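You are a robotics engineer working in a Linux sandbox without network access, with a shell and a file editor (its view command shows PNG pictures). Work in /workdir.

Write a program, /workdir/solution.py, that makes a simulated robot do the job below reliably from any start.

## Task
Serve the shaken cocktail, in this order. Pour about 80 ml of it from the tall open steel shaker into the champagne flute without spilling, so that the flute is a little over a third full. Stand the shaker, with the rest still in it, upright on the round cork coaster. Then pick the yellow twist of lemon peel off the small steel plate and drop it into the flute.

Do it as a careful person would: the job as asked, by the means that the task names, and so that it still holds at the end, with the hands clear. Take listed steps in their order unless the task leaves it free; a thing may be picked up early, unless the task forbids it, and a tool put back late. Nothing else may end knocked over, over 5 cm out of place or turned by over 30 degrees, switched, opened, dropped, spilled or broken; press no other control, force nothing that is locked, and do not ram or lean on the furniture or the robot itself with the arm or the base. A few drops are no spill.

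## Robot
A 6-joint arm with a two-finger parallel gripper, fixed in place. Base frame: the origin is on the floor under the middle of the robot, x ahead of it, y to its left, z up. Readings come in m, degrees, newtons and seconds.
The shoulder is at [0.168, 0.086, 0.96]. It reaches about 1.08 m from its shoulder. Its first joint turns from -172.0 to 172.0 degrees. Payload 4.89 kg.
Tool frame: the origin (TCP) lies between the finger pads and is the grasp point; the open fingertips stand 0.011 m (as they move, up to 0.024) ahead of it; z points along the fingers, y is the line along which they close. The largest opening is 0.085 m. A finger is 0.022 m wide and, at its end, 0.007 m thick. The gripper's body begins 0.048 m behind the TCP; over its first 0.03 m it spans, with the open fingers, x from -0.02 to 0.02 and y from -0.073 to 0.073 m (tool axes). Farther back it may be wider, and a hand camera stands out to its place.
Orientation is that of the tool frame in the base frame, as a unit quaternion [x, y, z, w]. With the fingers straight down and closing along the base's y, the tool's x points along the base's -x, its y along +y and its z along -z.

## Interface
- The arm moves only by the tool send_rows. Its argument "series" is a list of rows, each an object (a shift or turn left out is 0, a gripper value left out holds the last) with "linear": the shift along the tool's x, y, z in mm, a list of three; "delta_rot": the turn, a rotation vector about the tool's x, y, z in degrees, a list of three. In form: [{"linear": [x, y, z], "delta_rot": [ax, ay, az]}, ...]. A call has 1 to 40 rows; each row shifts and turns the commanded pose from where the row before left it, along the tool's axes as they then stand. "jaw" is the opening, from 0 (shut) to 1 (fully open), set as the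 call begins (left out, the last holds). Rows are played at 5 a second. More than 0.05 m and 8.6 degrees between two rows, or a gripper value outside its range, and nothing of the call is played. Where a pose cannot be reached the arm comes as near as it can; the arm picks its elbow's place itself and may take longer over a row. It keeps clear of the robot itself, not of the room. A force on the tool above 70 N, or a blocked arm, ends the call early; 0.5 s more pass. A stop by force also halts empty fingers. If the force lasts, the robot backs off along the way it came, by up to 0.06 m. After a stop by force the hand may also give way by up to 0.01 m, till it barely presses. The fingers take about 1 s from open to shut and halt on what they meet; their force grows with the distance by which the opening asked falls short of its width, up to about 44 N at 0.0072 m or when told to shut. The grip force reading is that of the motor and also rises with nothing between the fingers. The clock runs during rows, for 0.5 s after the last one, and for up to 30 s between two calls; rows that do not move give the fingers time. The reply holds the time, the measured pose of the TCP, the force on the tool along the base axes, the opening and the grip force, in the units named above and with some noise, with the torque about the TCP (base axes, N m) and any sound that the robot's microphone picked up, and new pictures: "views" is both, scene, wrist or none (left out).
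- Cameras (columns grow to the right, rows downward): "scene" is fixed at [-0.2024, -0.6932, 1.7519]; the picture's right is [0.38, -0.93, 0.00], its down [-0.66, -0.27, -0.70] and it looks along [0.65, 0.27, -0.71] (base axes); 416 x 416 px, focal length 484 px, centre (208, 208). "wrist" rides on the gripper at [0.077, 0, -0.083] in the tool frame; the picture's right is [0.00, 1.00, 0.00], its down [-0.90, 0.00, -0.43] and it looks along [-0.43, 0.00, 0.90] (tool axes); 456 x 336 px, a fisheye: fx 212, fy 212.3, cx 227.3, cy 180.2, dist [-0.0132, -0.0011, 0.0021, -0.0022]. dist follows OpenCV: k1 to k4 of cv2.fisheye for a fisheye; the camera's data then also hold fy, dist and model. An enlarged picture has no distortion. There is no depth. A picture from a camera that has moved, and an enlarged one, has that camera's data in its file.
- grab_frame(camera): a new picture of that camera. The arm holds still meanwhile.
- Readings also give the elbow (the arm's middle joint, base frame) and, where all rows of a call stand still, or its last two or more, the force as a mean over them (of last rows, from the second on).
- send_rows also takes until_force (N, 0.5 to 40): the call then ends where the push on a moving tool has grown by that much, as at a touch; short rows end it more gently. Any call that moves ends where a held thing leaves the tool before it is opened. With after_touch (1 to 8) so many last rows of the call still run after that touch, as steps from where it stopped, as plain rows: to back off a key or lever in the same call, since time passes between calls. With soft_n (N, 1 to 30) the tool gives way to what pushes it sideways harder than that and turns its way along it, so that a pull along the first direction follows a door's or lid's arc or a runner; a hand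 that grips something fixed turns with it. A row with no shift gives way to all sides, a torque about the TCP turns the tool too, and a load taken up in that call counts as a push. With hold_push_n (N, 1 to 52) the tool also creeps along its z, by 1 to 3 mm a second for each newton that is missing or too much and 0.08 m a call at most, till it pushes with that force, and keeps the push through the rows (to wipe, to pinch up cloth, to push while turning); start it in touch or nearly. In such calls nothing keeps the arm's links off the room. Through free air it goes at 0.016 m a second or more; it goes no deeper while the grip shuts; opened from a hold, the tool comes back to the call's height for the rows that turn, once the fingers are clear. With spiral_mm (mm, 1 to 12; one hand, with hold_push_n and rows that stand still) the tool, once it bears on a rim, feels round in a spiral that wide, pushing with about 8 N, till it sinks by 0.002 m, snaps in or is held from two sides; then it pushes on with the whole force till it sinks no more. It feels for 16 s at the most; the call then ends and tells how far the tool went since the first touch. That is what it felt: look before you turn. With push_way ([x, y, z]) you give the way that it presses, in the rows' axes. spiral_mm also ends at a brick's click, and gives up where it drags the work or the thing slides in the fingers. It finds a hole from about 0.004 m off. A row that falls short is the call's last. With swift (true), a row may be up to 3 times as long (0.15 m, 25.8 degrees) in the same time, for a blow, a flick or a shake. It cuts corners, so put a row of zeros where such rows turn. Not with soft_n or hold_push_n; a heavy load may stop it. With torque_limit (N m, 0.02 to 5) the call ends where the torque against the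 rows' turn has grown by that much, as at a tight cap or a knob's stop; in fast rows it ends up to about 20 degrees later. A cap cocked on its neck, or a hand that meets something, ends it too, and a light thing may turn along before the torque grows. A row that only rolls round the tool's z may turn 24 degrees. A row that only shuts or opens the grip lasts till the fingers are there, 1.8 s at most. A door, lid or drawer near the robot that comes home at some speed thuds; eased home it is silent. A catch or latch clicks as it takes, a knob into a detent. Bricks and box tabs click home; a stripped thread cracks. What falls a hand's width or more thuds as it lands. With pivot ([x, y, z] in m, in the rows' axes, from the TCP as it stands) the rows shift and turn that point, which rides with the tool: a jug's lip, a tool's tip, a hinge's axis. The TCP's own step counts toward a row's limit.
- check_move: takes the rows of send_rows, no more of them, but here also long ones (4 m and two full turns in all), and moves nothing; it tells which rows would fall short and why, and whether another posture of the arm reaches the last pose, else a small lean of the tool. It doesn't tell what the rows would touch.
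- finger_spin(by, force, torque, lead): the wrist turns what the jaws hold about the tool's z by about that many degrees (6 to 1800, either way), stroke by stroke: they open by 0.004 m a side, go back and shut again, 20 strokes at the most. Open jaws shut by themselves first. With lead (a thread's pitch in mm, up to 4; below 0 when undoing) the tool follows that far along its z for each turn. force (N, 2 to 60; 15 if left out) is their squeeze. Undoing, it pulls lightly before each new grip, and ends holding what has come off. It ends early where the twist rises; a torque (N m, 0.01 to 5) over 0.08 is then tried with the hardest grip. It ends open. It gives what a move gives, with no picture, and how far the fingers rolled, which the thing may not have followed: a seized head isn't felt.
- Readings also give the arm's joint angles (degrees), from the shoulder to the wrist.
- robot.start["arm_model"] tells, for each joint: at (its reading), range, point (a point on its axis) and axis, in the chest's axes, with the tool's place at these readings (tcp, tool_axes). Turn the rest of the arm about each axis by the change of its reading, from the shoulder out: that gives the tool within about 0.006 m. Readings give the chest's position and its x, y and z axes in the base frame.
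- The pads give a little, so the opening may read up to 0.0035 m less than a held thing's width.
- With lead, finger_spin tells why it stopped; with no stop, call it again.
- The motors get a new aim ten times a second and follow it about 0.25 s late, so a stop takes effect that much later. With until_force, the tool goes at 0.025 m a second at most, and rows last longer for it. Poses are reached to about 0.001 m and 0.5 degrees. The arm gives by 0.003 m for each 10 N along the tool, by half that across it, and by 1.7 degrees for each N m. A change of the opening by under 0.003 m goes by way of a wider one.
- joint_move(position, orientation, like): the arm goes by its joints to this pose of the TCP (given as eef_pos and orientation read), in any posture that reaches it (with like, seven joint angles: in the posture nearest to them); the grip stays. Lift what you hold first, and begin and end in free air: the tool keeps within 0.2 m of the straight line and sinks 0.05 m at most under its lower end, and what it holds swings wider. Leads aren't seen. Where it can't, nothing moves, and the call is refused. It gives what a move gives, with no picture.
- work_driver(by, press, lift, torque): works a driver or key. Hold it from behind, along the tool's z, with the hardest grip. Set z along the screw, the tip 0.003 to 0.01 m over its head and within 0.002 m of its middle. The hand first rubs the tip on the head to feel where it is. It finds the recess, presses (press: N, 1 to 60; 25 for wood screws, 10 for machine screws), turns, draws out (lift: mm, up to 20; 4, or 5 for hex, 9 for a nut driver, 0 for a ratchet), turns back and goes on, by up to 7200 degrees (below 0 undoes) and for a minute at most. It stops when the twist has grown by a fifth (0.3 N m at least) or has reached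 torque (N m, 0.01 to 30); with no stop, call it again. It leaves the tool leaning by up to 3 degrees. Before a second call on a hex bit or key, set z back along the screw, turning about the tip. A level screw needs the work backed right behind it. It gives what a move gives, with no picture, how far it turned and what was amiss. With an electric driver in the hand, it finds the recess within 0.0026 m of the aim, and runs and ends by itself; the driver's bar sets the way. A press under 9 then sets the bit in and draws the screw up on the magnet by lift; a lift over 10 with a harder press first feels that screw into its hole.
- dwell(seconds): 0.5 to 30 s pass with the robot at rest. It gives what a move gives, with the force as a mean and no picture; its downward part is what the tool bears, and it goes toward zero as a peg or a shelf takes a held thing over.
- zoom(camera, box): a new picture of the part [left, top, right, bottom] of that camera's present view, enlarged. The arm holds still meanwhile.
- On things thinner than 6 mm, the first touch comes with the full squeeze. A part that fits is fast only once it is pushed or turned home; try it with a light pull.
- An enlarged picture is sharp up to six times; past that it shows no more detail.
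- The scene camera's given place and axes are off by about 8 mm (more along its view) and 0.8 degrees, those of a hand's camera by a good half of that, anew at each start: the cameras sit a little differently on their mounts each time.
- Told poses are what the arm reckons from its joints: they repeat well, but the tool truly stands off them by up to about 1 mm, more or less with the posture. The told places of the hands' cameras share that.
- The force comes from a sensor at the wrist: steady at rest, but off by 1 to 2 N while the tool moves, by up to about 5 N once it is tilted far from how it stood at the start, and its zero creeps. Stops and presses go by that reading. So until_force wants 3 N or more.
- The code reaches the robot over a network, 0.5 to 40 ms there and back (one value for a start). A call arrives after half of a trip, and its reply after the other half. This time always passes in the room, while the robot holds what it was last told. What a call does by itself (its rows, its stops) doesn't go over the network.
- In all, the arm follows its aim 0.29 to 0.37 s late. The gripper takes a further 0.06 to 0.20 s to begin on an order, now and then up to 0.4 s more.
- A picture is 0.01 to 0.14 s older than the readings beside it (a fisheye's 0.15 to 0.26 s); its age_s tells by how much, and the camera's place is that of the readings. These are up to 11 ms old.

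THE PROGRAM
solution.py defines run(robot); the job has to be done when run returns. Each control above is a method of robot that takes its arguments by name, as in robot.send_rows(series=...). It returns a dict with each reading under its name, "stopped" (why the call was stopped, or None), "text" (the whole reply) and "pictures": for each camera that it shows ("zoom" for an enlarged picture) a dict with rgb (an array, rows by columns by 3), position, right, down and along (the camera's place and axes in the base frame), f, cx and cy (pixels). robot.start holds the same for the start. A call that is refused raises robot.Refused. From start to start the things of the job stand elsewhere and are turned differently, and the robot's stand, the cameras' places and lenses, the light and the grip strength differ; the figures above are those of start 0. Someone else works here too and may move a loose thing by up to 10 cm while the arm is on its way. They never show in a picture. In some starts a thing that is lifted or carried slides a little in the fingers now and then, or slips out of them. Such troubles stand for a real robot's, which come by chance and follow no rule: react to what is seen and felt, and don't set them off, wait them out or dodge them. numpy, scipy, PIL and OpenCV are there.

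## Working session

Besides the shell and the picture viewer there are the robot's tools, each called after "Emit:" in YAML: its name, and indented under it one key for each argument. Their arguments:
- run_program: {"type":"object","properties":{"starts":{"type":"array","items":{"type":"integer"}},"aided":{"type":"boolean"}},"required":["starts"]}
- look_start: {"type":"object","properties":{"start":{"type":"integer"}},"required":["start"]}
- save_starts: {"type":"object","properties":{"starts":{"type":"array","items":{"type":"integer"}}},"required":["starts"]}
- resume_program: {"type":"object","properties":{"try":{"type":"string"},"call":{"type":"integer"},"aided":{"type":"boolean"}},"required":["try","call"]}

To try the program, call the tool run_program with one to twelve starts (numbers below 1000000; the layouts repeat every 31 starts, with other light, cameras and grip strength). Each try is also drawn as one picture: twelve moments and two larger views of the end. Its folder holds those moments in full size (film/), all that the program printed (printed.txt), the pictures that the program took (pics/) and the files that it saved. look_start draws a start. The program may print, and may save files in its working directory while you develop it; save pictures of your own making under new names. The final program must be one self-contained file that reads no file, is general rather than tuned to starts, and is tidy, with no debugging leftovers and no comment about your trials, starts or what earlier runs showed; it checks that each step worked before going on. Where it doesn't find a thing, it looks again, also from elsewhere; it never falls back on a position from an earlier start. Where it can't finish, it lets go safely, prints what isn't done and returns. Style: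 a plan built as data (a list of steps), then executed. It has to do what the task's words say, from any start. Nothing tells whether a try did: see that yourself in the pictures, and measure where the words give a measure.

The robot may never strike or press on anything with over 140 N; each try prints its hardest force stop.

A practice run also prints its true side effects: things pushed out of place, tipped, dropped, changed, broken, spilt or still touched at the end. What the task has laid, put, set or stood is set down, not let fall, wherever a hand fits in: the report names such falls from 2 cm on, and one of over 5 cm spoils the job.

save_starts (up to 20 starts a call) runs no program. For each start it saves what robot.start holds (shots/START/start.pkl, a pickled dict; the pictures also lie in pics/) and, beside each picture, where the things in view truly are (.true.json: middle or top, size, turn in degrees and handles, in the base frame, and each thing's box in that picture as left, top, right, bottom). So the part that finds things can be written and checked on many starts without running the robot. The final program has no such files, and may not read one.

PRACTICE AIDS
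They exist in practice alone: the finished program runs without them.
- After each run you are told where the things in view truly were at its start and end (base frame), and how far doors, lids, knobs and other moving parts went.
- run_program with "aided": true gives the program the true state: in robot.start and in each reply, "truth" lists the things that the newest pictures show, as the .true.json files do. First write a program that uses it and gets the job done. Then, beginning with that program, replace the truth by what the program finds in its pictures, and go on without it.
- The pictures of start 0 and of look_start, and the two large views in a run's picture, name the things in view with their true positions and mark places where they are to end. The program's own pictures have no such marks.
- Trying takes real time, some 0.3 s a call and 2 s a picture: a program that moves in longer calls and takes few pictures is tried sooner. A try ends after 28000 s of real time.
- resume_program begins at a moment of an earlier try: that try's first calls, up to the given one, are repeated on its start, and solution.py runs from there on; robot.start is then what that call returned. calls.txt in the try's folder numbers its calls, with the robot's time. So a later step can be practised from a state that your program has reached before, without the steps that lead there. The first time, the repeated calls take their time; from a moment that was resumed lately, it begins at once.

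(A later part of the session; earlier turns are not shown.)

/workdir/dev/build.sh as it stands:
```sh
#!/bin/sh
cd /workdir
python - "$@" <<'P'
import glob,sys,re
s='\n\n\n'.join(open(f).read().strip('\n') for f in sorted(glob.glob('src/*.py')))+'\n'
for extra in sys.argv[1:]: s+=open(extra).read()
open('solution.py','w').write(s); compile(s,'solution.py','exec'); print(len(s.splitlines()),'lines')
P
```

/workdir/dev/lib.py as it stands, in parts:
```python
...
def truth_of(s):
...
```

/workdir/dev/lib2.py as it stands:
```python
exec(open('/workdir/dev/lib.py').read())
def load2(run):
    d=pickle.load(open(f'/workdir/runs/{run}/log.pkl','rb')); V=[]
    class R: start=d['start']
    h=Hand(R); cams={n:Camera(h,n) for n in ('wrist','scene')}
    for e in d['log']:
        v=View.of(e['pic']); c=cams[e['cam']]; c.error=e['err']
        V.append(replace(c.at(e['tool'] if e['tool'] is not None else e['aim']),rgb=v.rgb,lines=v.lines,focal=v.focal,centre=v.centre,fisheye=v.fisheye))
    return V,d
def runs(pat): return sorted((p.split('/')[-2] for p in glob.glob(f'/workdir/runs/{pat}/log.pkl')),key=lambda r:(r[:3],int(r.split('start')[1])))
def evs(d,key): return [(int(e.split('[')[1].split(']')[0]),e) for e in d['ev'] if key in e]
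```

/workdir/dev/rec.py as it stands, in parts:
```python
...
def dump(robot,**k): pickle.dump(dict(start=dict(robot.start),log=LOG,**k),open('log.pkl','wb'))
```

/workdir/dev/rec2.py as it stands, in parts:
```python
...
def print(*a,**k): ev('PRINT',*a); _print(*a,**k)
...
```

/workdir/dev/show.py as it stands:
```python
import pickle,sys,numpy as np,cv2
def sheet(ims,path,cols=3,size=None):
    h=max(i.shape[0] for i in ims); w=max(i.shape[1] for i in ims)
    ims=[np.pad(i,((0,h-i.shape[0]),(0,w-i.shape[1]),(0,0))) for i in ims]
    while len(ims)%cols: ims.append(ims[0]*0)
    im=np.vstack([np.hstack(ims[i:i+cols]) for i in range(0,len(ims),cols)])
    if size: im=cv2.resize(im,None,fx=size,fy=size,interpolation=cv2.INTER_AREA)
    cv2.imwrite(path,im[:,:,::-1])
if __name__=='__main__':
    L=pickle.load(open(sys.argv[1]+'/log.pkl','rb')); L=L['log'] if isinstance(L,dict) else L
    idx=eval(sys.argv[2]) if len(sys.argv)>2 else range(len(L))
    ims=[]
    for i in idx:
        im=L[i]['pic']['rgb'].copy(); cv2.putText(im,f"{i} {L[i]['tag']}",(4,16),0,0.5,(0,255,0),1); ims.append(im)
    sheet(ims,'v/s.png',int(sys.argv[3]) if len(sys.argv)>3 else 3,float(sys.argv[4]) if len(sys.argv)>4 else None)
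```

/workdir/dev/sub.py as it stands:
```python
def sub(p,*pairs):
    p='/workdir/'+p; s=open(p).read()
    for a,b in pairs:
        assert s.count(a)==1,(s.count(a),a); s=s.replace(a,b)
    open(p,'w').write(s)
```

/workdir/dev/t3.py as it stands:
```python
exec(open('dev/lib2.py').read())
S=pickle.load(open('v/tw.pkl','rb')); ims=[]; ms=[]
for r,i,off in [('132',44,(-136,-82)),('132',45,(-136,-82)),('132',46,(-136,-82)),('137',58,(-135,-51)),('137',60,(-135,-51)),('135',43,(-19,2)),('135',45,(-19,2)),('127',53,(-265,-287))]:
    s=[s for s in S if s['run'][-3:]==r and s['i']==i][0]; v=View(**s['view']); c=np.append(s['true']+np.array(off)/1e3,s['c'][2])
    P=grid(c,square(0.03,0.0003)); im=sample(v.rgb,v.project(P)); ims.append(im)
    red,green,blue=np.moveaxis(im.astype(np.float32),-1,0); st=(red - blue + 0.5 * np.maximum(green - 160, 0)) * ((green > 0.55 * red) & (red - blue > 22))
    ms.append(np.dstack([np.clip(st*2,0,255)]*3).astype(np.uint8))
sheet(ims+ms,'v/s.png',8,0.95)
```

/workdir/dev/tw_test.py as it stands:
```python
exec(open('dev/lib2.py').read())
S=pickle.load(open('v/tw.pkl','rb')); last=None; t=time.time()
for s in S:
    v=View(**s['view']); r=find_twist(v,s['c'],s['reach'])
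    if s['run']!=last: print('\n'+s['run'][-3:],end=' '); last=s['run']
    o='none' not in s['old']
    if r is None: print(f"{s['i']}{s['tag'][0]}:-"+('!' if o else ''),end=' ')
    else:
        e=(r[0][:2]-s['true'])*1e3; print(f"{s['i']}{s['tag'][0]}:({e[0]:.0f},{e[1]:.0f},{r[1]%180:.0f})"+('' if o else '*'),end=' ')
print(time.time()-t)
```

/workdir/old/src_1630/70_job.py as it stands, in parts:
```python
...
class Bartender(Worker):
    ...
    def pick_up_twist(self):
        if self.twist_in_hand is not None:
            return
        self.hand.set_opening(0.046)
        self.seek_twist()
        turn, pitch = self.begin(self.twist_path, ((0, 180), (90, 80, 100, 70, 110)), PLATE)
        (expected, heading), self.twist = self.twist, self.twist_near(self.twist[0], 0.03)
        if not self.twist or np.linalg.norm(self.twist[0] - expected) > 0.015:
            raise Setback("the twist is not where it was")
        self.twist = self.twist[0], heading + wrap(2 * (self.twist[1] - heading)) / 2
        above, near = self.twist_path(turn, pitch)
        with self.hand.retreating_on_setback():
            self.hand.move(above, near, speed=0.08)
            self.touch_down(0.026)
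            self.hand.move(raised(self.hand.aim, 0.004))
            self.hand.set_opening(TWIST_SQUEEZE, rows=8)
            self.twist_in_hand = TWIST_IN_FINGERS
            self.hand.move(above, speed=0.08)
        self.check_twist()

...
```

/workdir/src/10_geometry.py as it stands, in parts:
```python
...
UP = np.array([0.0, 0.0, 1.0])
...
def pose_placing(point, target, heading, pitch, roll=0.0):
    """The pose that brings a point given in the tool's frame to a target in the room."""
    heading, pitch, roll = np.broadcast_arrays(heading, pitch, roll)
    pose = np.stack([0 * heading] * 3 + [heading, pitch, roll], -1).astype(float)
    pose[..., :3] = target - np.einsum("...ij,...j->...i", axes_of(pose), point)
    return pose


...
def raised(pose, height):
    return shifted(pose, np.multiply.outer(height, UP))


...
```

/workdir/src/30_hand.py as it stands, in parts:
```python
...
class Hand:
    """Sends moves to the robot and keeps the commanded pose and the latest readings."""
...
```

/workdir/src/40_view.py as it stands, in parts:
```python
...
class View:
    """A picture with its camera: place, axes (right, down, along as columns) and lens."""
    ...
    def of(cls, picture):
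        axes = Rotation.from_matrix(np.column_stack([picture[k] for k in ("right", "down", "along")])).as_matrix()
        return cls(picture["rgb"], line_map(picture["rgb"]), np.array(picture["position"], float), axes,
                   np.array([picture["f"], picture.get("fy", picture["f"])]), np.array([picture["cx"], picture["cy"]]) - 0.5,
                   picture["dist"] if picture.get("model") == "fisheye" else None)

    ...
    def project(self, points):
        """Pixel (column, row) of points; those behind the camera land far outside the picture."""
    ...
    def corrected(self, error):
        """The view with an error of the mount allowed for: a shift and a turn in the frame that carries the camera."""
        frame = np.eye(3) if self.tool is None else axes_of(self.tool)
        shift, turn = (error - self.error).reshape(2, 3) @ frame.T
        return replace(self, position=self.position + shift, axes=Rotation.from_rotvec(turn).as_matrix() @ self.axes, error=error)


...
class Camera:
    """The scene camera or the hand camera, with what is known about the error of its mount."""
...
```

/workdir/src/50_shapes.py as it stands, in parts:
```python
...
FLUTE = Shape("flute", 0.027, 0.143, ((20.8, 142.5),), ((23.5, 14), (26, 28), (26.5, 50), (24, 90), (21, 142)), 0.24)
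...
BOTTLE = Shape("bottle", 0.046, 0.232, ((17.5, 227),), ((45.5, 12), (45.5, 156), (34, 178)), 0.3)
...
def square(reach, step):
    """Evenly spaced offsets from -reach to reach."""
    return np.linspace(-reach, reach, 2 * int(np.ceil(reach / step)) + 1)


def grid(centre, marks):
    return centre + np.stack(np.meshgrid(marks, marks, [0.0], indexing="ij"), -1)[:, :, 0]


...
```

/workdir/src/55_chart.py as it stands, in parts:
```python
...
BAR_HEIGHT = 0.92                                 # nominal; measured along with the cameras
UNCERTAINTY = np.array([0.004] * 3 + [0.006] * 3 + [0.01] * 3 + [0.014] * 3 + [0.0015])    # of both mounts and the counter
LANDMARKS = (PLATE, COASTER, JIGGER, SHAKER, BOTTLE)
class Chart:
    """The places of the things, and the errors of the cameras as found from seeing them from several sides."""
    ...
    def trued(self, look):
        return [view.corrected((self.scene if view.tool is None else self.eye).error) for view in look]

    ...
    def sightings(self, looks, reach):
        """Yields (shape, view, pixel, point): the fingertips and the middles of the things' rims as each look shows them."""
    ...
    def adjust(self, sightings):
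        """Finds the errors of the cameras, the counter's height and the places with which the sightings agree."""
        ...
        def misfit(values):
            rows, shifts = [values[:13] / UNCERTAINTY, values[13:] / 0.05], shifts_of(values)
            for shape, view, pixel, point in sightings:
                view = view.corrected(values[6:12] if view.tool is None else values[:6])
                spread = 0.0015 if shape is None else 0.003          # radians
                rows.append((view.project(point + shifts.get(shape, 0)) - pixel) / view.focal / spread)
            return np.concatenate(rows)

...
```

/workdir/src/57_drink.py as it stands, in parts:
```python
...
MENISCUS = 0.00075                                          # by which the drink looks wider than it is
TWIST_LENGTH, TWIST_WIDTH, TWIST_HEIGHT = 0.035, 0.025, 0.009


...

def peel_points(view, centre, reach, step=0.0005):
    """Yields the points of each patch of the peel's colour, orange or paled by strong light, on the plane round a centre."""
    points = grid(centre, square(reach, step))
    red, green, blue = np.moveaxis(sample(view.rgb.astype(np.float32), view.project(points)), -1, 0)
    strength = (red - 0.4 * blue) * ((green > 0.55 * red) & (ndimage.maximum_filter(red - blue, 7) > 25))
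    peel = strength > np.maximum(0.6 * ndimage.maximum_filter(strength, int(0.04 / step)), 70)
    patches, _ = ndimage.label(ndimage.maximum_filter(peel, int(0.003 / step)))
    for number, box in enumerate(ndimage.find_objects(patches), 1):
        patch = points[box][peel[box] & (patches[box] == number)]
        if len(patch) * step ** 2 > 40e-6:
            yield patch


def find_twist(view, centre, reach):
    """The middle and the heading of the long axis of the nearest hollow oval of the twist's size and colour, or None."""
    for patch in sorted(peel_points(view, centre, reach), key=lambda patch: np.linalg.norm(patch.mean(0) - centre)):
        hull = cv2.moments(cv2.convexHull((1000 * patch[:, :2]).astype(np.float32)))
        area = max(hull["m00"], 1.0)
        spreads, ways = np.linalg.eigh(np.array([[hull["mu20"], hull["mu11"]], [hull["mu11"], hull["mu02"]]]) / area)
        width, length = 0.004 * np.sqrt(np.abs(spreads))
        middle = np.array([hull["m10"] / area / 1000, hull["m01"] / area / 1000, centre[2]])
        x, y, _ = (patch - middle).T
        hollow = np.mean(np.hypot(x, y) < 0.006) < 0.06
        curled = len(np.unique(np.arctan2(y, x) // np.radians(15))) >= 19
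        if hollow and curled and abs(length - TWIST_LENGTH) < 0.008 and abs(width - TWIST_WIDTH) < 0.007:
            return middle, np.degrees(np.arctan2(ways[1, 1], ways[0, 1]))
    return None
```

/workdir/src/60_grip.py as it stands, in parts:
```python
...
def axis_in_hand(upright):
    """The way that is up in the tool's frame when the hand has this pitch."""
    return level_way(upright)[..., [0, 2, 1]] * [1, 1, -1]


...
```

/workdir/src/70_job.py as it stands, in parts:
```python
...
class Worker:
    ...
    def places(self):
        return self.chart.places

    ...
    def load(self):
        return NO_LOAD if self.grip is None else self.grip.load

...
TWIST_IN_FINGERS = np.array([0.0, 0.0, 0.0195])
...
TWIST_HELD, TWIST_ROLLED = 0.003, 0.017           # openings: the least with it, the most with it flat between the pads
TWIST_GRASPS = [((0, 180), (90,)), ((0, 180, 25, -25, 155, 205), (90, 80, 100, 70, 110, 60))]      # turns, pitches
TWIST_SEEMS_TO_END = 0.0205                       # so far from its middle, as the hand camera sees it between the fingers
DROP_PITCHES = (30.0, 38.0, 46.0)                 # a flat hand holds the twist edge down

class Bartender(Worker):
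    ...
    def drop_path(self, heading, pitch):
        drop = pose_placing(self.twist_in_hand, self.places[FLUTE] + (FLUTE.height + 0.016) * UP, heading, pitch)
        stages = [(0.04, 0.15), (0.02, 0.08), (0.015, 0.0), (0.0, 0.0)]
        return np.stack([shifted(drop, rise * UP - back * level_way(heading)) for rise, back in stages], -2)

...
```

View /workdir/v/s.png

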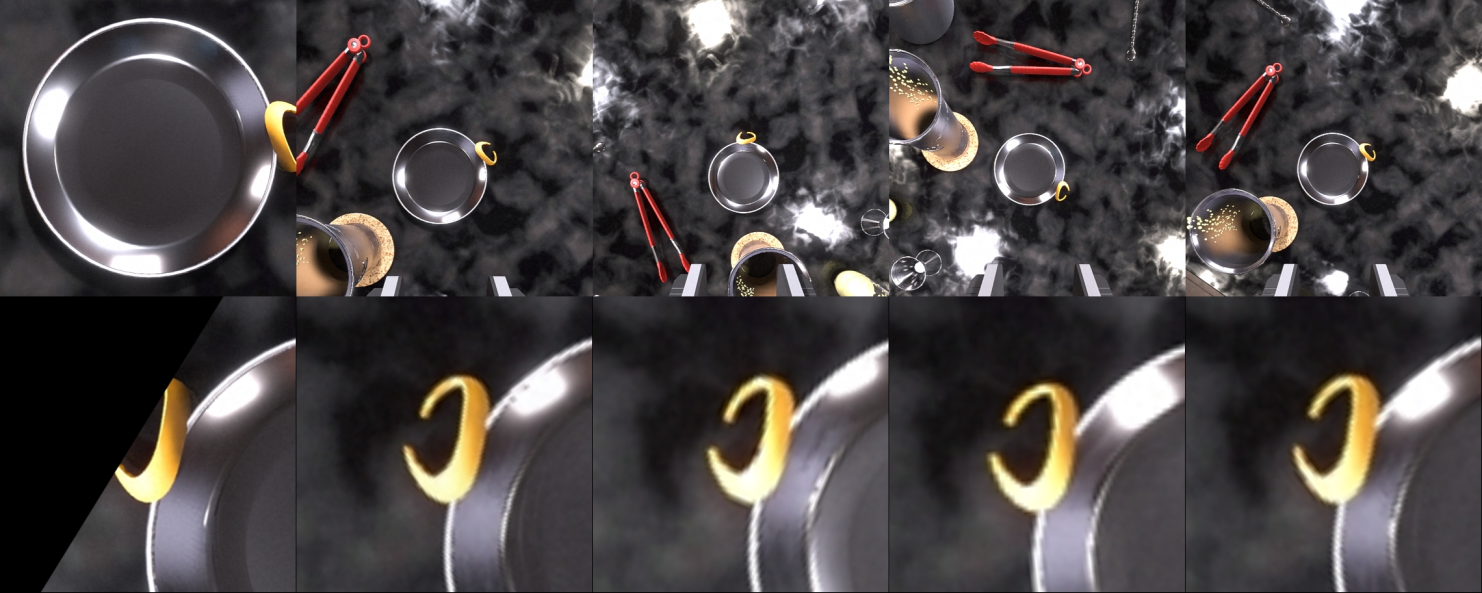

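```bash
cd /workdir; python - <<'E'
exec(open('dev/sub.py').read())
sub('src/57_drink.py',("hollow = np.mean(np.hypot(x, y) < 0.006) < 0.06","hollow = len(patch) * (1000 * PEEL_GRAIN) ** 2 < 0.78 * area"),
("def peel_points(view, centre, reach, step=0.0005):","def peel_points(view, centre, reach):"),
("points = grid(centre, square(reach, step))","points = grid(centre, square(reach, PEEL_GRAIN))"),
("int(0.04 / step)","int(0.04 / PEEL_GRAIN)"),("int(0.003 / step)","int(0.003 / PEEL_GRAIN)"),("len(patch) * step ** 2 > 40e-6","len(patch) * PEEL_GRAIN ** 2 > 40e-6"),
("TWIST_LENGTH, TWIST_WIDTH, TWIST_HEIGHT = 0.035, 0.025, 0.009\n","TWIST_LENGTH, TWIST_WIDTH = 0.035, 0.024\nPEEL_GRAIN = 0.0005                                         # of the grid on which the peel is sought\n"),
("abs(width - TWIST_WIDTH) < 0.007","abs(width - TWIST_WIDTH) < 0.008"))
sub('src/70_job.py',("(90, 80, 100, 70, 110, 60)","(90, 80, 100, 70, 110)"))
E
grep -n TWIST_HEIGHT src/*.py; OMP_NUM_THREADS=1 python dev/tw_test.py | cut -c1-260; python - <<'E'
exec(open('dev/lib2.py').read())
d=pickle.load(open('runs/028_start133/log.pkl','rb'))
for i,e in evs(d,'find_twist none')[:5]: print(find_twist(View.of(d['log'][i]['pic']),np.array([0.5,-0.65,0.927]),0.15))
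E
grep -B3 -A8 "PRINT Could" runs/020_start131/ev.txt | cut -c1-150; grep -B6 -A3 -m1 "PRINT Could" runs/020_start137/ev.txt | cut -c1-150
```

```text
124 40p:(0,-2,176) 41p:(2,-2,174) 47d:- 48d:- 
127 42p:(-1,-1,177) 43p:(2,-1,174) 45p:(-9,-5,37) 46p:(-9,-4,32) 52d:(-420,-137,161)* 53d:- 
125 39p:(0,-1,178) 40p:(2,-1,175) 46d:- 47d:- 
126 43p:(-0,-1,175) 44p:(2,-1,174) 47d:- 48d:(-211,95,178) 50d:- 51d:(-210,95,178) 53d:- 54d:(-210,95,177) 56d:- 57d:(-210,94,178)* 58d:(-211,95,178)* 59d:(-211,94,178) 
128 75p:(2,-2,178) 76p:(2,-2,174) 79d:- 80d:- 81d:- 82d:- 83d:- 85d:- 86d:- 87d:- 88d:(-181,140,169)* 89d:- 91d:- 92d:- 93d:- 94d:- 95d:- 97d:- 98d:- 99d:- 100d:(-181,139,161)* 101d:- 
129 39p:(-1,-1,177) 40p:(1,-1,174) 46d:- 47d:- 
130 48p:(-0,-1,178) 49p:(1,-1,176) 52d:- 53d:(-269,-18,140) 55d:- 56d:(-269,-17,140) 58d:- 59d:(-269,-17,141) 61d:- 62d:(-269,-17,140) 
131 54p:(1,-2,41) 55p:(1,-1,39) 61d:- 62d:- 
132 39p:(-1,-1,175) 40p:(2,-1,175) 43d:- 44d:(-139,-83,25)* 45d:(-139,-83,27)* 46d:- 47d:(-137,-83,29)* 49d:- 50d:(-138,-83,26)* 51d:(-139,-83,24)* 52d:(-137,-83,27)* 53d:(-137,-83,30)* 55d:- 56d:(-139,-84,25)* 57d:(-138,-83,26)* 58d:- 59d:(-137,-83,29)* 61d:-
133 41p:(-0,-1,180) 42p:(1,-1,177) 44p:(-0,-2,179) 45p:(1,-2,176) 47p:(-0,-2,179) 48p:(1,-2,175) 50p:(0,-2,179) 51p:(1,-3,175) 53p:(-0,-3,178) 54p:(1,-3,175) 
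134 41p:(0,-2,179) 42p:(1,-1,174) 48d:- 49d:- 
135 39p:(2,-1,41) 40p:(2,-0,39) 42p:(-19,3,60)* 43p:- 44p:- 45p:- 46p:- 48p:(-18,2,60)* 49p:- 50p:- 51p:- 52p:- 54p:(-18,2,60)* 55p:(-18,2,58)* 56p:- 57p:- 58p:- 60p:(-18,3,60)* 61p:(-18,2,59)* 62p:(174,76,127)* 63p:- 64p:(-19,2,59)* 
136 41p:(-1,-0,176) 42p:(3,-1,174) 48d:- 49d:- 
137 53p:(-0,-1,176) 54p:(3,-1,175) 57d:- 58d:(-135,-51,172)* 59d:(-137,-52,171)* 60d:(-136,-51,173)* 61d:(-135,-52,171)* 63d:- 64d:(-136,-52,173)* 65d:(-136,-51,171)* 66d:(-136,-51,171)* 67d:(-134,-52,170)* 69d:- 70d:(-136,-51,172)* 71d:(-137,-52,171)* 72d:(-1
None
(array([ 0.4847, -0.6711,  0.927 ]), np.float64(164.1231742351363))
(array([ 0.4851, -0.6688,  0.927 ]), np.float64(162.95769583589384))
(array([ 0.4872, -0.6724,  0.927 ]), np.float64(167.04374925548473))
(array([ 0.4846, -0.6708,  0.927 ]), np.float64(163.76028430962756))
113.4 pour [22] seen_in [57.3, 0.3, -30.0] 31.0 d 3.8 0.5776 pitch 99.0549 open 0.0749 [1.2, -0.2, -2.7]
113.4 pour [23] find_mouth none
118.0 pour [24] find_mouth none
124.8 pour [24] PRINT Could not pour 80 ml into the flute: the flute is not where it was
133.0 pour [32] best_place flute 2 [0.4388, -0.2673, 0.9188] 0.4149
139.7 pour [33] seen_in [57.5, 0.0, -29.7] 30.5 d 3.6 0.5177 pitch 60.8448 open 0.0749 [0.8, 0.5, -3.3]
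139.7 pour [34] fit flute [0.4354, -0.2685, 0.9188] [-3.5, -1.3] 0.4731
147.9 pour [34] begin flute [115.0, 0.0] 0.0553
153.4 pour [35] seen_in [57.1, 0.0, -29.9] 31.0 d 3.8 0.4391 pitch 98.9053 open 0.0749 [0.5, 0.1, -3.0]
153.4 pour [36] find_mouth [4.5, 0.5, 3.7] 0.2881
153.4 pour [36] drink_in_flute 0.0 [0.5, 0.1, -3.0] [-245.0, 99.0, 0.0]
162.4 pour [37] seen_in [56.3, 0.0, -30.6] 32.25 d 4.2 0.4897 pitch 102.9358 open 0.0749 [0.8, 0.6, -2.9]
19.6 survey [11] best_place bottle 2 [0.075, -0.4351, 0.92] 0.4337
43.3 survey [15] true_up 0.9257 [-0.0006, -0.0024, -0.0051, -0.0091, -0.0013, -0.0048] [0.0032, 0.0056, -0.0059, 0.0004, 0.0095, -0.0012]
43.3 survey [15] best_place flute 4 [0.2228, -0.7361, 0.9257] 0.3844
69.3 pick_up_shaker [15] begin shaker [160.0, 0.165, 36.0] 0.0503
70.7 pick_up_shaker [16] fit shaker [0.0525, -0.6068, 0.9257] [-3.0, -1.7] 0.4258
74.8 pick_up_shaker [17] fit shaker [0.0582, -0.6051, 0.9257] [5.7, 1.7] 0.3073
78.0 pick_up_shaker [17] PRINT Could not pick up the shaker: the shaker is not where it was
83.4 pick_up_shaker [25] best_place shaker 2 [0.0545, -0.6058, 0.9257] 0.4974
90.1 pick_up_shaker [25] begin shaker [160.0, 0.165, 36.0] 0.0501
91.5 pick_up_shaker [26] fit shaker [0.0528, -0.6067, 0.9257] [-1.7, -1.0] 0.4207
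```

```bash
cd /workdir; cat > dev/t5.py <<'E'
exec(open('dev/lib2.py').read())
def looks_of(V,d):
    idx=[i for i,e in enumerate(d['log']) if e['tag']=='survey']; return [V[i:i+4] for i in idx[::4]]
for r in runs('019_*')+runs('020_*'):
    V,d=load2(r); T=truth_of(int(r.split('start')[1])); looks=looks_of(V,d)
    class R: start=d['start']
    h=Hand(R); ch=Chart(Camera(h,'wrist'),Camera(h,'scene'))
    ch.eye.error=d['log'][4*len(looks)]['err']; ch.scene.error=[e['err'] for e in d['log'] if e['cam']=='scene'][-1]; ch.surface=d['surface']
    ch.places={s:np.append(T[s.name],ch.surface) for s in LANDMARKS if s.name in d['places']}
    S=list(ch.sightings([ch.trued(l) for l in looks],0.008)); ch.adjust(S)
    res=[]
    for shape,view,pixel,point in S:
        v=view.corrected((ch.scene if view.tool is None else ch.eye).error); p=point if shape is None else ch.places[shape]+shape.rims[0][1]/1000*UP
        res.append((shape.name[:2] if shape else 'ft')+('S' if view.tool is None else '')+':%.0f'%(1e3*np.linalg.norm((v.project(p)-pixel)/v.focal)))
    print(r[-3:],'%.4f %.4f'%(d['surface'],ch.surface),(ch.eye.error*1e3).round(1),' '.join(res))
    pickle.dump(([(s and s.name,{**v.__dict__,'rgb':None,'lines':None},px,pt) for s,v,px,pt in S],),open(f'v/sight_{r}.pkl','wb'))
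E
OMP_NUM_THREADS=1 python dev/t5.py; sed -i "s/for r,i,off in \[.*\]:/for r,i,off in [('127',52,(-420,-137)),('135',62,(174,76)),('128',88,(-181,140))]:/; s/sheet(ims+ms,'v\/s.png',8,0.95)/sheet(ims,'v\/s.png',3)/" dev/t3.py; python dev/t3.py
```

```text
124 0.9213 0.9217 [-2.1  2.2  1.4  4.3 10.9  3.4] ft:0 ft:0 plS:2 coS:1 jiS:1 shS:1 pl:1 co:0 ji:2 sh:4 bo:0 pl:1 co:1 ji:2 sh:0 bo:5 pl:1 co:1 ji:1 sh:2 bo:3
127 0.9216 0.9218 [2.8 0.6 0.5 2.7 6.4 1.7] ft:0 ft:0 plS:1 coS:1 jiS:1 shS:1 boS:2 pl:1 co:2 ji:2 sh:3 bo:1 pl:3 co:0 ji:3 sh:4 bo:2 pl:2 co:3 ji:1 sh:4 bo:3
125 0.9215 0.9211 [ -1.8   1.7  -2.  -11.   -2.6  -8.6] ft:0 ft:0 plS:1 coS:1 jiS:1 shS:1 boS:2 pl:0 co:2 ji:1 sh:2 bo:7 pl:2 co:1 ji:1 sh:3 bo:5 pl:1 co:2 ji:1 sh:2 bo:2
126 0.9208 0.9211 [-2.2  3.5  3.1  1.3 -3.3 -0.2] ft:0 ft:0 plS:0 coS:0 jiS:1 shS:1 boS:1 pl:2 co:0 ji:2 sh:3 bo:3 pl:1 co:1 ji:1 sh:1 bo:5 pl:1 co:1 ji:1 sh:3 bo:2
128 0.9196 0.9194 [ 0.8  1.2 -1.5 -0.1 -5.9 -6.5] ft:0 ft:0 plS:0 coS:1 shS:2 boS:0 pl:1 co:1 sh:1 bo:1 pl:1 co:1 sh:1 pl:1 co:1 ji:1 sh:1 pl:0 co:1 ji:1 sh:1 bo:1
129 0.9208 0.9213 [  1.    3.8   1.5  -0.8   8.3 -10.9] ft:0 ft:0 plS:2 coS:2 jiS:1 shS:1 boS:1 pl:0 co:1 ji:0 sh:3 bo:3 pl:3 co:1 ji:1 sh:3 bo:3 pl:1 co:1 ji:2 sh:2 bo:2
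130 0.9209 0.9208 [-0.  -1.5 -5.   8.8  5.9  7.4] ft:0 ft:0 plS:1 coS:0 jiS:0 shS:1 boS:0 pl:1 co:0 ji:0 sh:2 bo:4 pl:2 co:1 ji:1 sh:1 bo:9 pl:0 co:1 ji:1 sh:1 bo:2
131 0.9188 0.9198 [-7.8  2.7  8.9  0.5 -0.2  4.2] ft:0 ft:0 plS:2 coS:0 jiS:1 shS:0 boS:1 pl:0 co:1 ji:1 sh:1 bo:5 pl:1 co:1 ji:1 sh:1 bo:4 pl:1 co:1 ji:1 sh:1 bo:2
132 0.9223 0.9217 [-0.7 -2.2 -2.9 -5.9 -0.2  2.4] ft:0 ft:0 plS:1 coS:1 jiS:0 shS:2 boS:1 pl:0 co:1 ji:1 sh:2 bo:6 pl:3 co:0 ji:3 sh:1 bo:6 pl:2 co:2 ji:3 sh:1 bo:3
133 0.9215 0.9213 [ 2.1 -1.9 -2.9  1.  -0.6 -2.7] ft:1 ft:1 plS:0 coS:0 jiS:1 shS:2 boS:1 pl:0 co:2 ji:0 sh:2 bo:5 pl:2 co:1 ji:2 sh:1 bo:7 pl:1 co:2 ji:2 sh:1 bo:3
134 0.9201 0.9200 [-2.5  1.4 -3.3  8.1  1.5  7.7] ft:0 ft:0 plS:1 coS:1 jiS:0 shS:1 boS:1 pl:1 co:2 ji:1 sh:1 bo:3 pl:3 co:1 ji:1 sh:3 bo:2 pl:2 co:1 ji:2 sh:2
135 0.9199 0.9202 [ 1.  -0.2  4.  -3.4 -0.2 -2.2] ft:0 ft:0 plS:1 coS:1 jiS:1 shS:1 boS:2 pl:2 co:0 ji:3 sh:0 bo:15 pl:3 co:1 ji:2 sh:3 bo:3 pl:2 co:1 ji:2 sh:2 bo:1
136 0.9246 0.9243 [ 3.  -0.7 -3.5 -2.2 -1.  -8. ] ft:1 ft:1 plS:0 coS:0 jiS:1 shS:2 boS:2 pl:1 co:1 ji:2 sh:1 bo:3 pl:2 co:1 ji:2 sh:6 bo:2 pl:1 co:2 ji:0 sh:1 bo:3
137 0.9257 0.9257 [-0.6 -2.5 -5.2 -9.7 -1.  -4.9] ft:1 ft:1 plS:1 coS:1 jiS:1 shS:2 boS:0 pl:1 co:1 ji:0 sh:4 bo:3 pl:2 co:1 ji:1 sh:4 bo:4 pl:0 co:2 ji:0 sh:2 bo:3
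```

View /workdir/v/s.png

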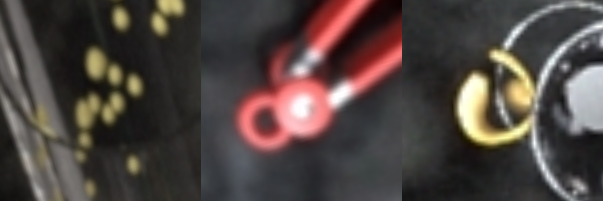

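```bash
cd /workdir; python - <<'E'
exec(open('dev/sub.py').read())
sub('src/57_drink.py',("""    strength = (red - 0.4 * blue) * ((green > 0.55 * red) & (ndimage.maximum_filter(red - blue, 7) > 25))
""","""    yellow = ndimage.maximum_filter(np.minimum(red - blue, 1.5 * (green - blue)), 7) > 25
    strength = (red - 0.4 * blue) * (yellow & (green > 0.55 * red) & ((green < 0.88 * red) | (red > 190)))
"""))
E
OMP_NUM_THREADS=1 python dev/tw_test.py | tr ' ' '\n' | grep -E '^1[0-9][0-9]$|\*|!' | tr '\n' ' ' | cut -c1-1500; echo
cat > dev/t6.py <<'E'
exec(open('dev/lib2.py').read())
for r in runs('019_*')+runs('020_*'):
    S,=pickle.load(open(f'v/sight_{r}.pkl','rb')); T=truth_of(int(r.split('start')[1])); out=[]
    S=[(n,View(**v),px,pt) for n,v,px,pt in S if v['tool'] is not None and n!='bottle']
    names=sorted({s[0] for s in S if s[0]})
    for mode in ('fix','free','focal','nofing'):
        def mis(x):
            rows=[x[:6]/UNCERTAINTY[:6],x[8:]/0.05,[x[6]/(1e-5 if mode!='free' else 0.02),x[7]/(0.02 if mode=='focal' else 1e-6)]]
            for n,v,px,pt in S:
                v=v.corrected(x[:6]); v=replace(v,focal=v.focal*(1+x[7]))
                p=pt if n is None else np.append(T[n]+x[8:].reshape(-1,2)[names.index(n)],0.92+x[6]+globals()[n.upper()].rims[0][1]/1000)
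                rows.append((v.project(p)-px)/v.focal/((0.0015 if mode!='nofing' else 0.1) if n is None else 0.003))
            return np.concatenate(rows)
        f=optimize.least_squares(mis,np.zeros(8+2*len(names)),x_scale=0.001); x=f.x
        out.append(f"{mode} {2*f.cost:.0f}"+(f" dz {x[6]*1e3:.1f}" if mode=='free' else f" f {x[7]*100:.2f}%" if mode=='focal' else '')+f" t{(x[:3]*1e3).round().astype(int)}")
    print(r[-3:],' | '.join(out))
E
OMP_NUM_THREADS=1 python dev/t6.py
```

```text
124 127 125 126 57d:(-210,94,178)* 58d:(-211,95,178)* 128 88d:(-181,140,168)* 100d:(-181,139,160)* 129 130 131 132 44d:(-139,-83,26)* 45d:(-139,-83,26)* 47d:(-137,-82,30)* 50d:(-138,-83,25)* 51d:(-139,-83,25)* 52d:(-137,-83,28)* 53d:(-137,-82,31)* 56d:(-139,-84,26)* 57d:(-138,-83,25)* 59d:(-137,-83,30)* 62d:(-138,-83,25)* 63d:(-139,-83,25)* 65d:(-137,-82,30)* 133 134 135 42p:(-19,3,60)* 48p:(-18,2,60)* 54p:(-18,2,60)* 55p:(-18,2,58)* 60p:(-18,3,60)* 64p:(-19,2,58)* 136 137 58d:(-135,-51,172)* 59d:(-137,-52,172)* 60d:(-135,-51,174)* 61d:(-134,-52,172)* 64d:(-136,-51,173)* 65d:(-136,-51,172)* 66d:(-136,-51,172)* 67d:(-134,-52,173)* 70d:(-136,-51,173)* 71d:(-137,-52,172)* 72d:(-135,-51,172)* 73d:(-134,-52,172)* 76d:(-136,-51,173)* 77d:(-137,-52,172)* 79d:(-134,-52,172)* 

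124 fix 6 t[-2  2  1] | free 5 dz -3.0 t[-2  2  2] | focal 6 f -0.87% t[-2  2  2] | nofing 5 t[0 1 0]
127 fix 8 t[3 1 1] | free 8 dz -1.4 t[3 1 1] | focal 8 f -0.59% t[3 1 1] | nofing 7 t[4 0 1]
125 fix 9 t[-2  2 -2] | free 9 dz -0.5 t[-2  2 -2] | focal 9 f -0.31% t[-2  2 -2] | nofing 8 t[-1  2 -2]
126 fix 4 t[-2  3  3] | free 4 dz -0.4 t[-2  3  3] | focal 4 f 0.30% t[-2  3  3] | nofing 3 t[-2  3  0]
128 fix 4 t[ 1  1 -2] | free 4 dz -0.9 t[ 1  1 -1] | focal 4 f -0.32% t[ 1  1 -1] | nofing 3 t[ 0  1 -3]
129 fix 10 t[1 4 2] | free 10 dz -0.9 t[1 4 2] | focal 9 f -0.60% t[1 4 2] | nofing 7 t[2 3 1]
130 fix 8 t[ 0 -2 -5] | free 8 dz 0.8 t[ 0 -2 -5] | focal 7 f -1.16% t[ 0 -1 -4] | nofing 5 t[-1 -4 -1]
131 fix 10 t[-8  3  9] | free 10 dz 0.0 t[-8  3  9] | focal 10 f 0.88% t[-8  3  8] | nofing 7 t[-6  2  4]
132 fix 6 t[-1 -2 -3] | free 6 dz 2.4 t[-1 -2 -3] | focal 6 f -0.38% t[-1 -2 -2] | nofing 5 t[-2 -1 -1]
133 fix 4 t[ 2 -2 -3] | free 4 dz 1.6 t[ 2 -2 -3] | focal 4 f -0.41% t[ 2 -2 -2] | nofing 3 t[ 1 -2 -1]
134 fix 8 t[-2  1 -3] | free 8 dz -0.4 t[-2  1 -3] | focal 8 f -0.32% t[-3  1 -3] | nofing 6 t[-2  0  0]
135 fix 6 t[1 0 4] | free 6 dz 0.4 t[1 0 4] | focal 6 f 0.76% t[1 0 3] | nofing 4 t[0 2 2]
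136 fix 9 t[ 3 -1 -3] | free 9 dz 1.7 t[ 3 -1 -3] | focal 9 f -0.65% t[ 3 -1 -3] | nofing 6 t[ 1 -1 -1]
137 fix 10 t[ 0 -3 -5] | free 9 dz 3.1 t[ 0 -2 -5] | focal 10 f -0.47% t[ 0 -2 -4] | nofing 7 t[-2 -1 -3]
```

```bash
cd /workdir; python - <<'E'
exec(open('dev/sub.py').read())
sub('src/55_chart.py',("[0.014] * 3 + [0.0015])","[0.014] * 3 + [0.0006])"),
("spread = 0.0015 if shape is None else 0.003          # radians","spread = {None: 0.0015, BOTTLE: 0.008}.get(shape, 0.003)          # radians"))
E
OMP_NUM_THREADS=1 python dev/t5.py | cut -c1-62; python dev/show.py runs/020_start131 "[21,23,36,38]" 4 0.85; grep -h "find_mouth" runs/020*/ev.txt runs/019*/ev.txt | awk '{print $5,$6,$7,$8}' | sort -k4 -n | head -12
```

```text
124 0.9213 0.9200 [-1.9  2.2  1.5  4.4  8.9  3.5] ft:0 ft:0 pl
127 0.9216 0.9200 [3.  0.7 0.6 3.4 4.4 1.9] ft:0 ft:0 plS:1 co
125 0.9215 0.9201 [ -1.7   1.7  -1.9 -10.5  -3.6  -8.8] ft:0 f
126 0.9208 0.9200 [-2.1  3.5  3.1  1.2 -4.2 -0.7] ft:0 ft:0 pl
128 0.9196 0.9199 [ 0.7  1.2 -1.5 -0.2 -5.3 -6.4] ft:0 ft:0 pl
129 0.9208 0.9201 [  1.1   3.9   1.5  -0.3   7.  -10.9] ft:0 f
130 0.9209 0.9200 [ 0.  -1.4 -4.9  8.8  5.3  7.4] ft:0 ft:0 pl
131 0.9188 0.9200 [-7.8  2.7  8.9  1.   0.2  3.7] ft:0 ft:0 pl
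132 0.9223 0.9202 [-0.6 -2.2 -2.8 -5.3 -1.7  2.2] ft:0 ft:0 pl
133 0.9215 0.9201 [ 2.1 -1.9 -2.9  1.5 -1.4 -3.1] ft:0 ft:0 pl
134 0.9201 0.9200 [-2.5  1.3 -3.3  7.9  1.7  7.3] ft:0 ft:0 pl
135 0.9199 0.9200 [ 1.  -0.1  4.1 -3.2 -1.  -1.7] ft:0 ft:0 pl
136 0.9246 0.9202 [ 3.4 -0.7 -3.3 -2.1 -4.5 -8.6] ft:1 ft:1 pl
137 0.9257 0.9202 [-0.1 -2.5 -4.9 -9.8 -5.9 -5.2] ft:1 ft:1 pl
none   
none   
[-0.7, -0.7, -1.2] 0.219
[0.0, -0.3, -2.2] 0.2582
[-0.1, 0.4, 1.8] 0.2781
[0.2, 0.0, -3.4] 0.2856
[4.5, 0.5, 3.7] 0.2881
[-0.3, 0.0, -3.4] 0.298
[0.1, -0.4, 2.0] 0.3039
[-0.0, 0.3, 1.8] 0.3158
[-0.1, 0.0, -4.0] 0.3185
[-0.2, -0.0, -0.7] 0.3196
```

View /workdir/v/s.png

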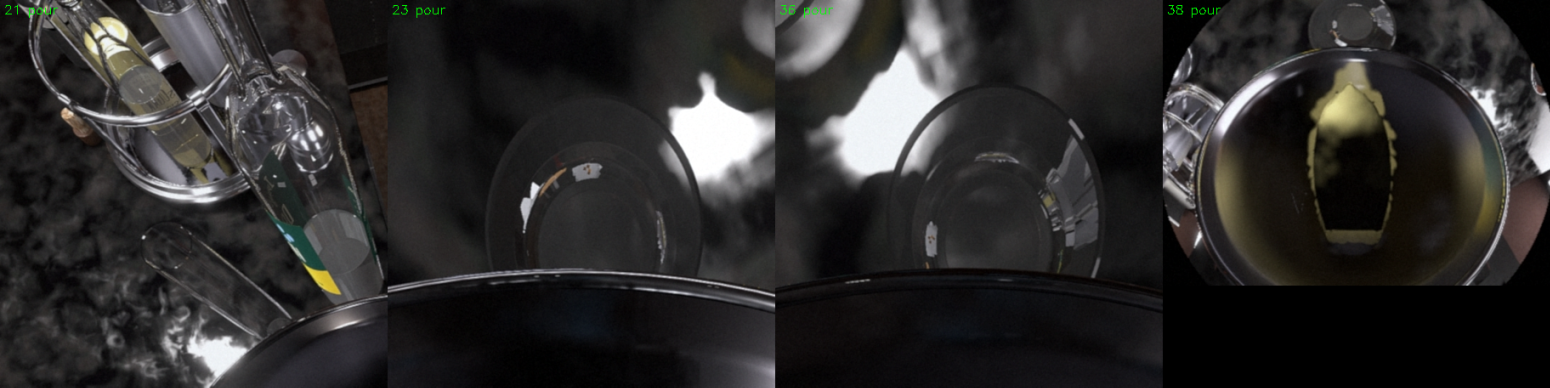

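```bash
cd /workdir; python - <<'E'
exec(open('dev/sub.py').read())
sub('src/70_job.py',("""        drop = pose_placing(self.twist_in_hand, self.places[FLUTE] + (FLUTE.height + 0.016) * UP, heading, pitch)
""","""        over_rim = 0.006 + np.maximum(axis_in_hand(pitch) @ (self.twist_in_hand - FINGER_CORNER), 0.01)
        drop = raised(pose_placing(self.twist_in_hand, self.places[FLUTE], heading, pitch), FLUTE.height + over_rim)
"""),
("""DROP_PITCHES = (""","""FINGER_CORNER = np.array([-0.011, 0.0, 0.024])    # the lowest point of a flat hand's fingers
DROP_PITCHES = ("""))
E
python - <<'E'
exec(open('/workdir/dev/lib2.py').read())
class B: twist_in_hand=TWIST_IN_FINGERS; places={FLUTE:np.array([.3,-.6,.92])}
print(Bartender.drop_path(B,10.,30.)); print(Bartender.drop_path(B,np.array([10.,20]),np.array([30.,38])).shape)
E
dev/build.sh dev/rec2.py
```

```text
[[ 0.1356 -0.629   1.1305 10.     30.      0.    ]
 [ 0.2046 -0.6168  1.1105 10.     30.      0.    ]
 [ 0.2834 -0.6029  1.1055 10.     30.      0.    ]
 [ 0.2834 -0.6029  1.0905 10.     30.      0.    ]]
(2, 4, 6)
1419 lines
```

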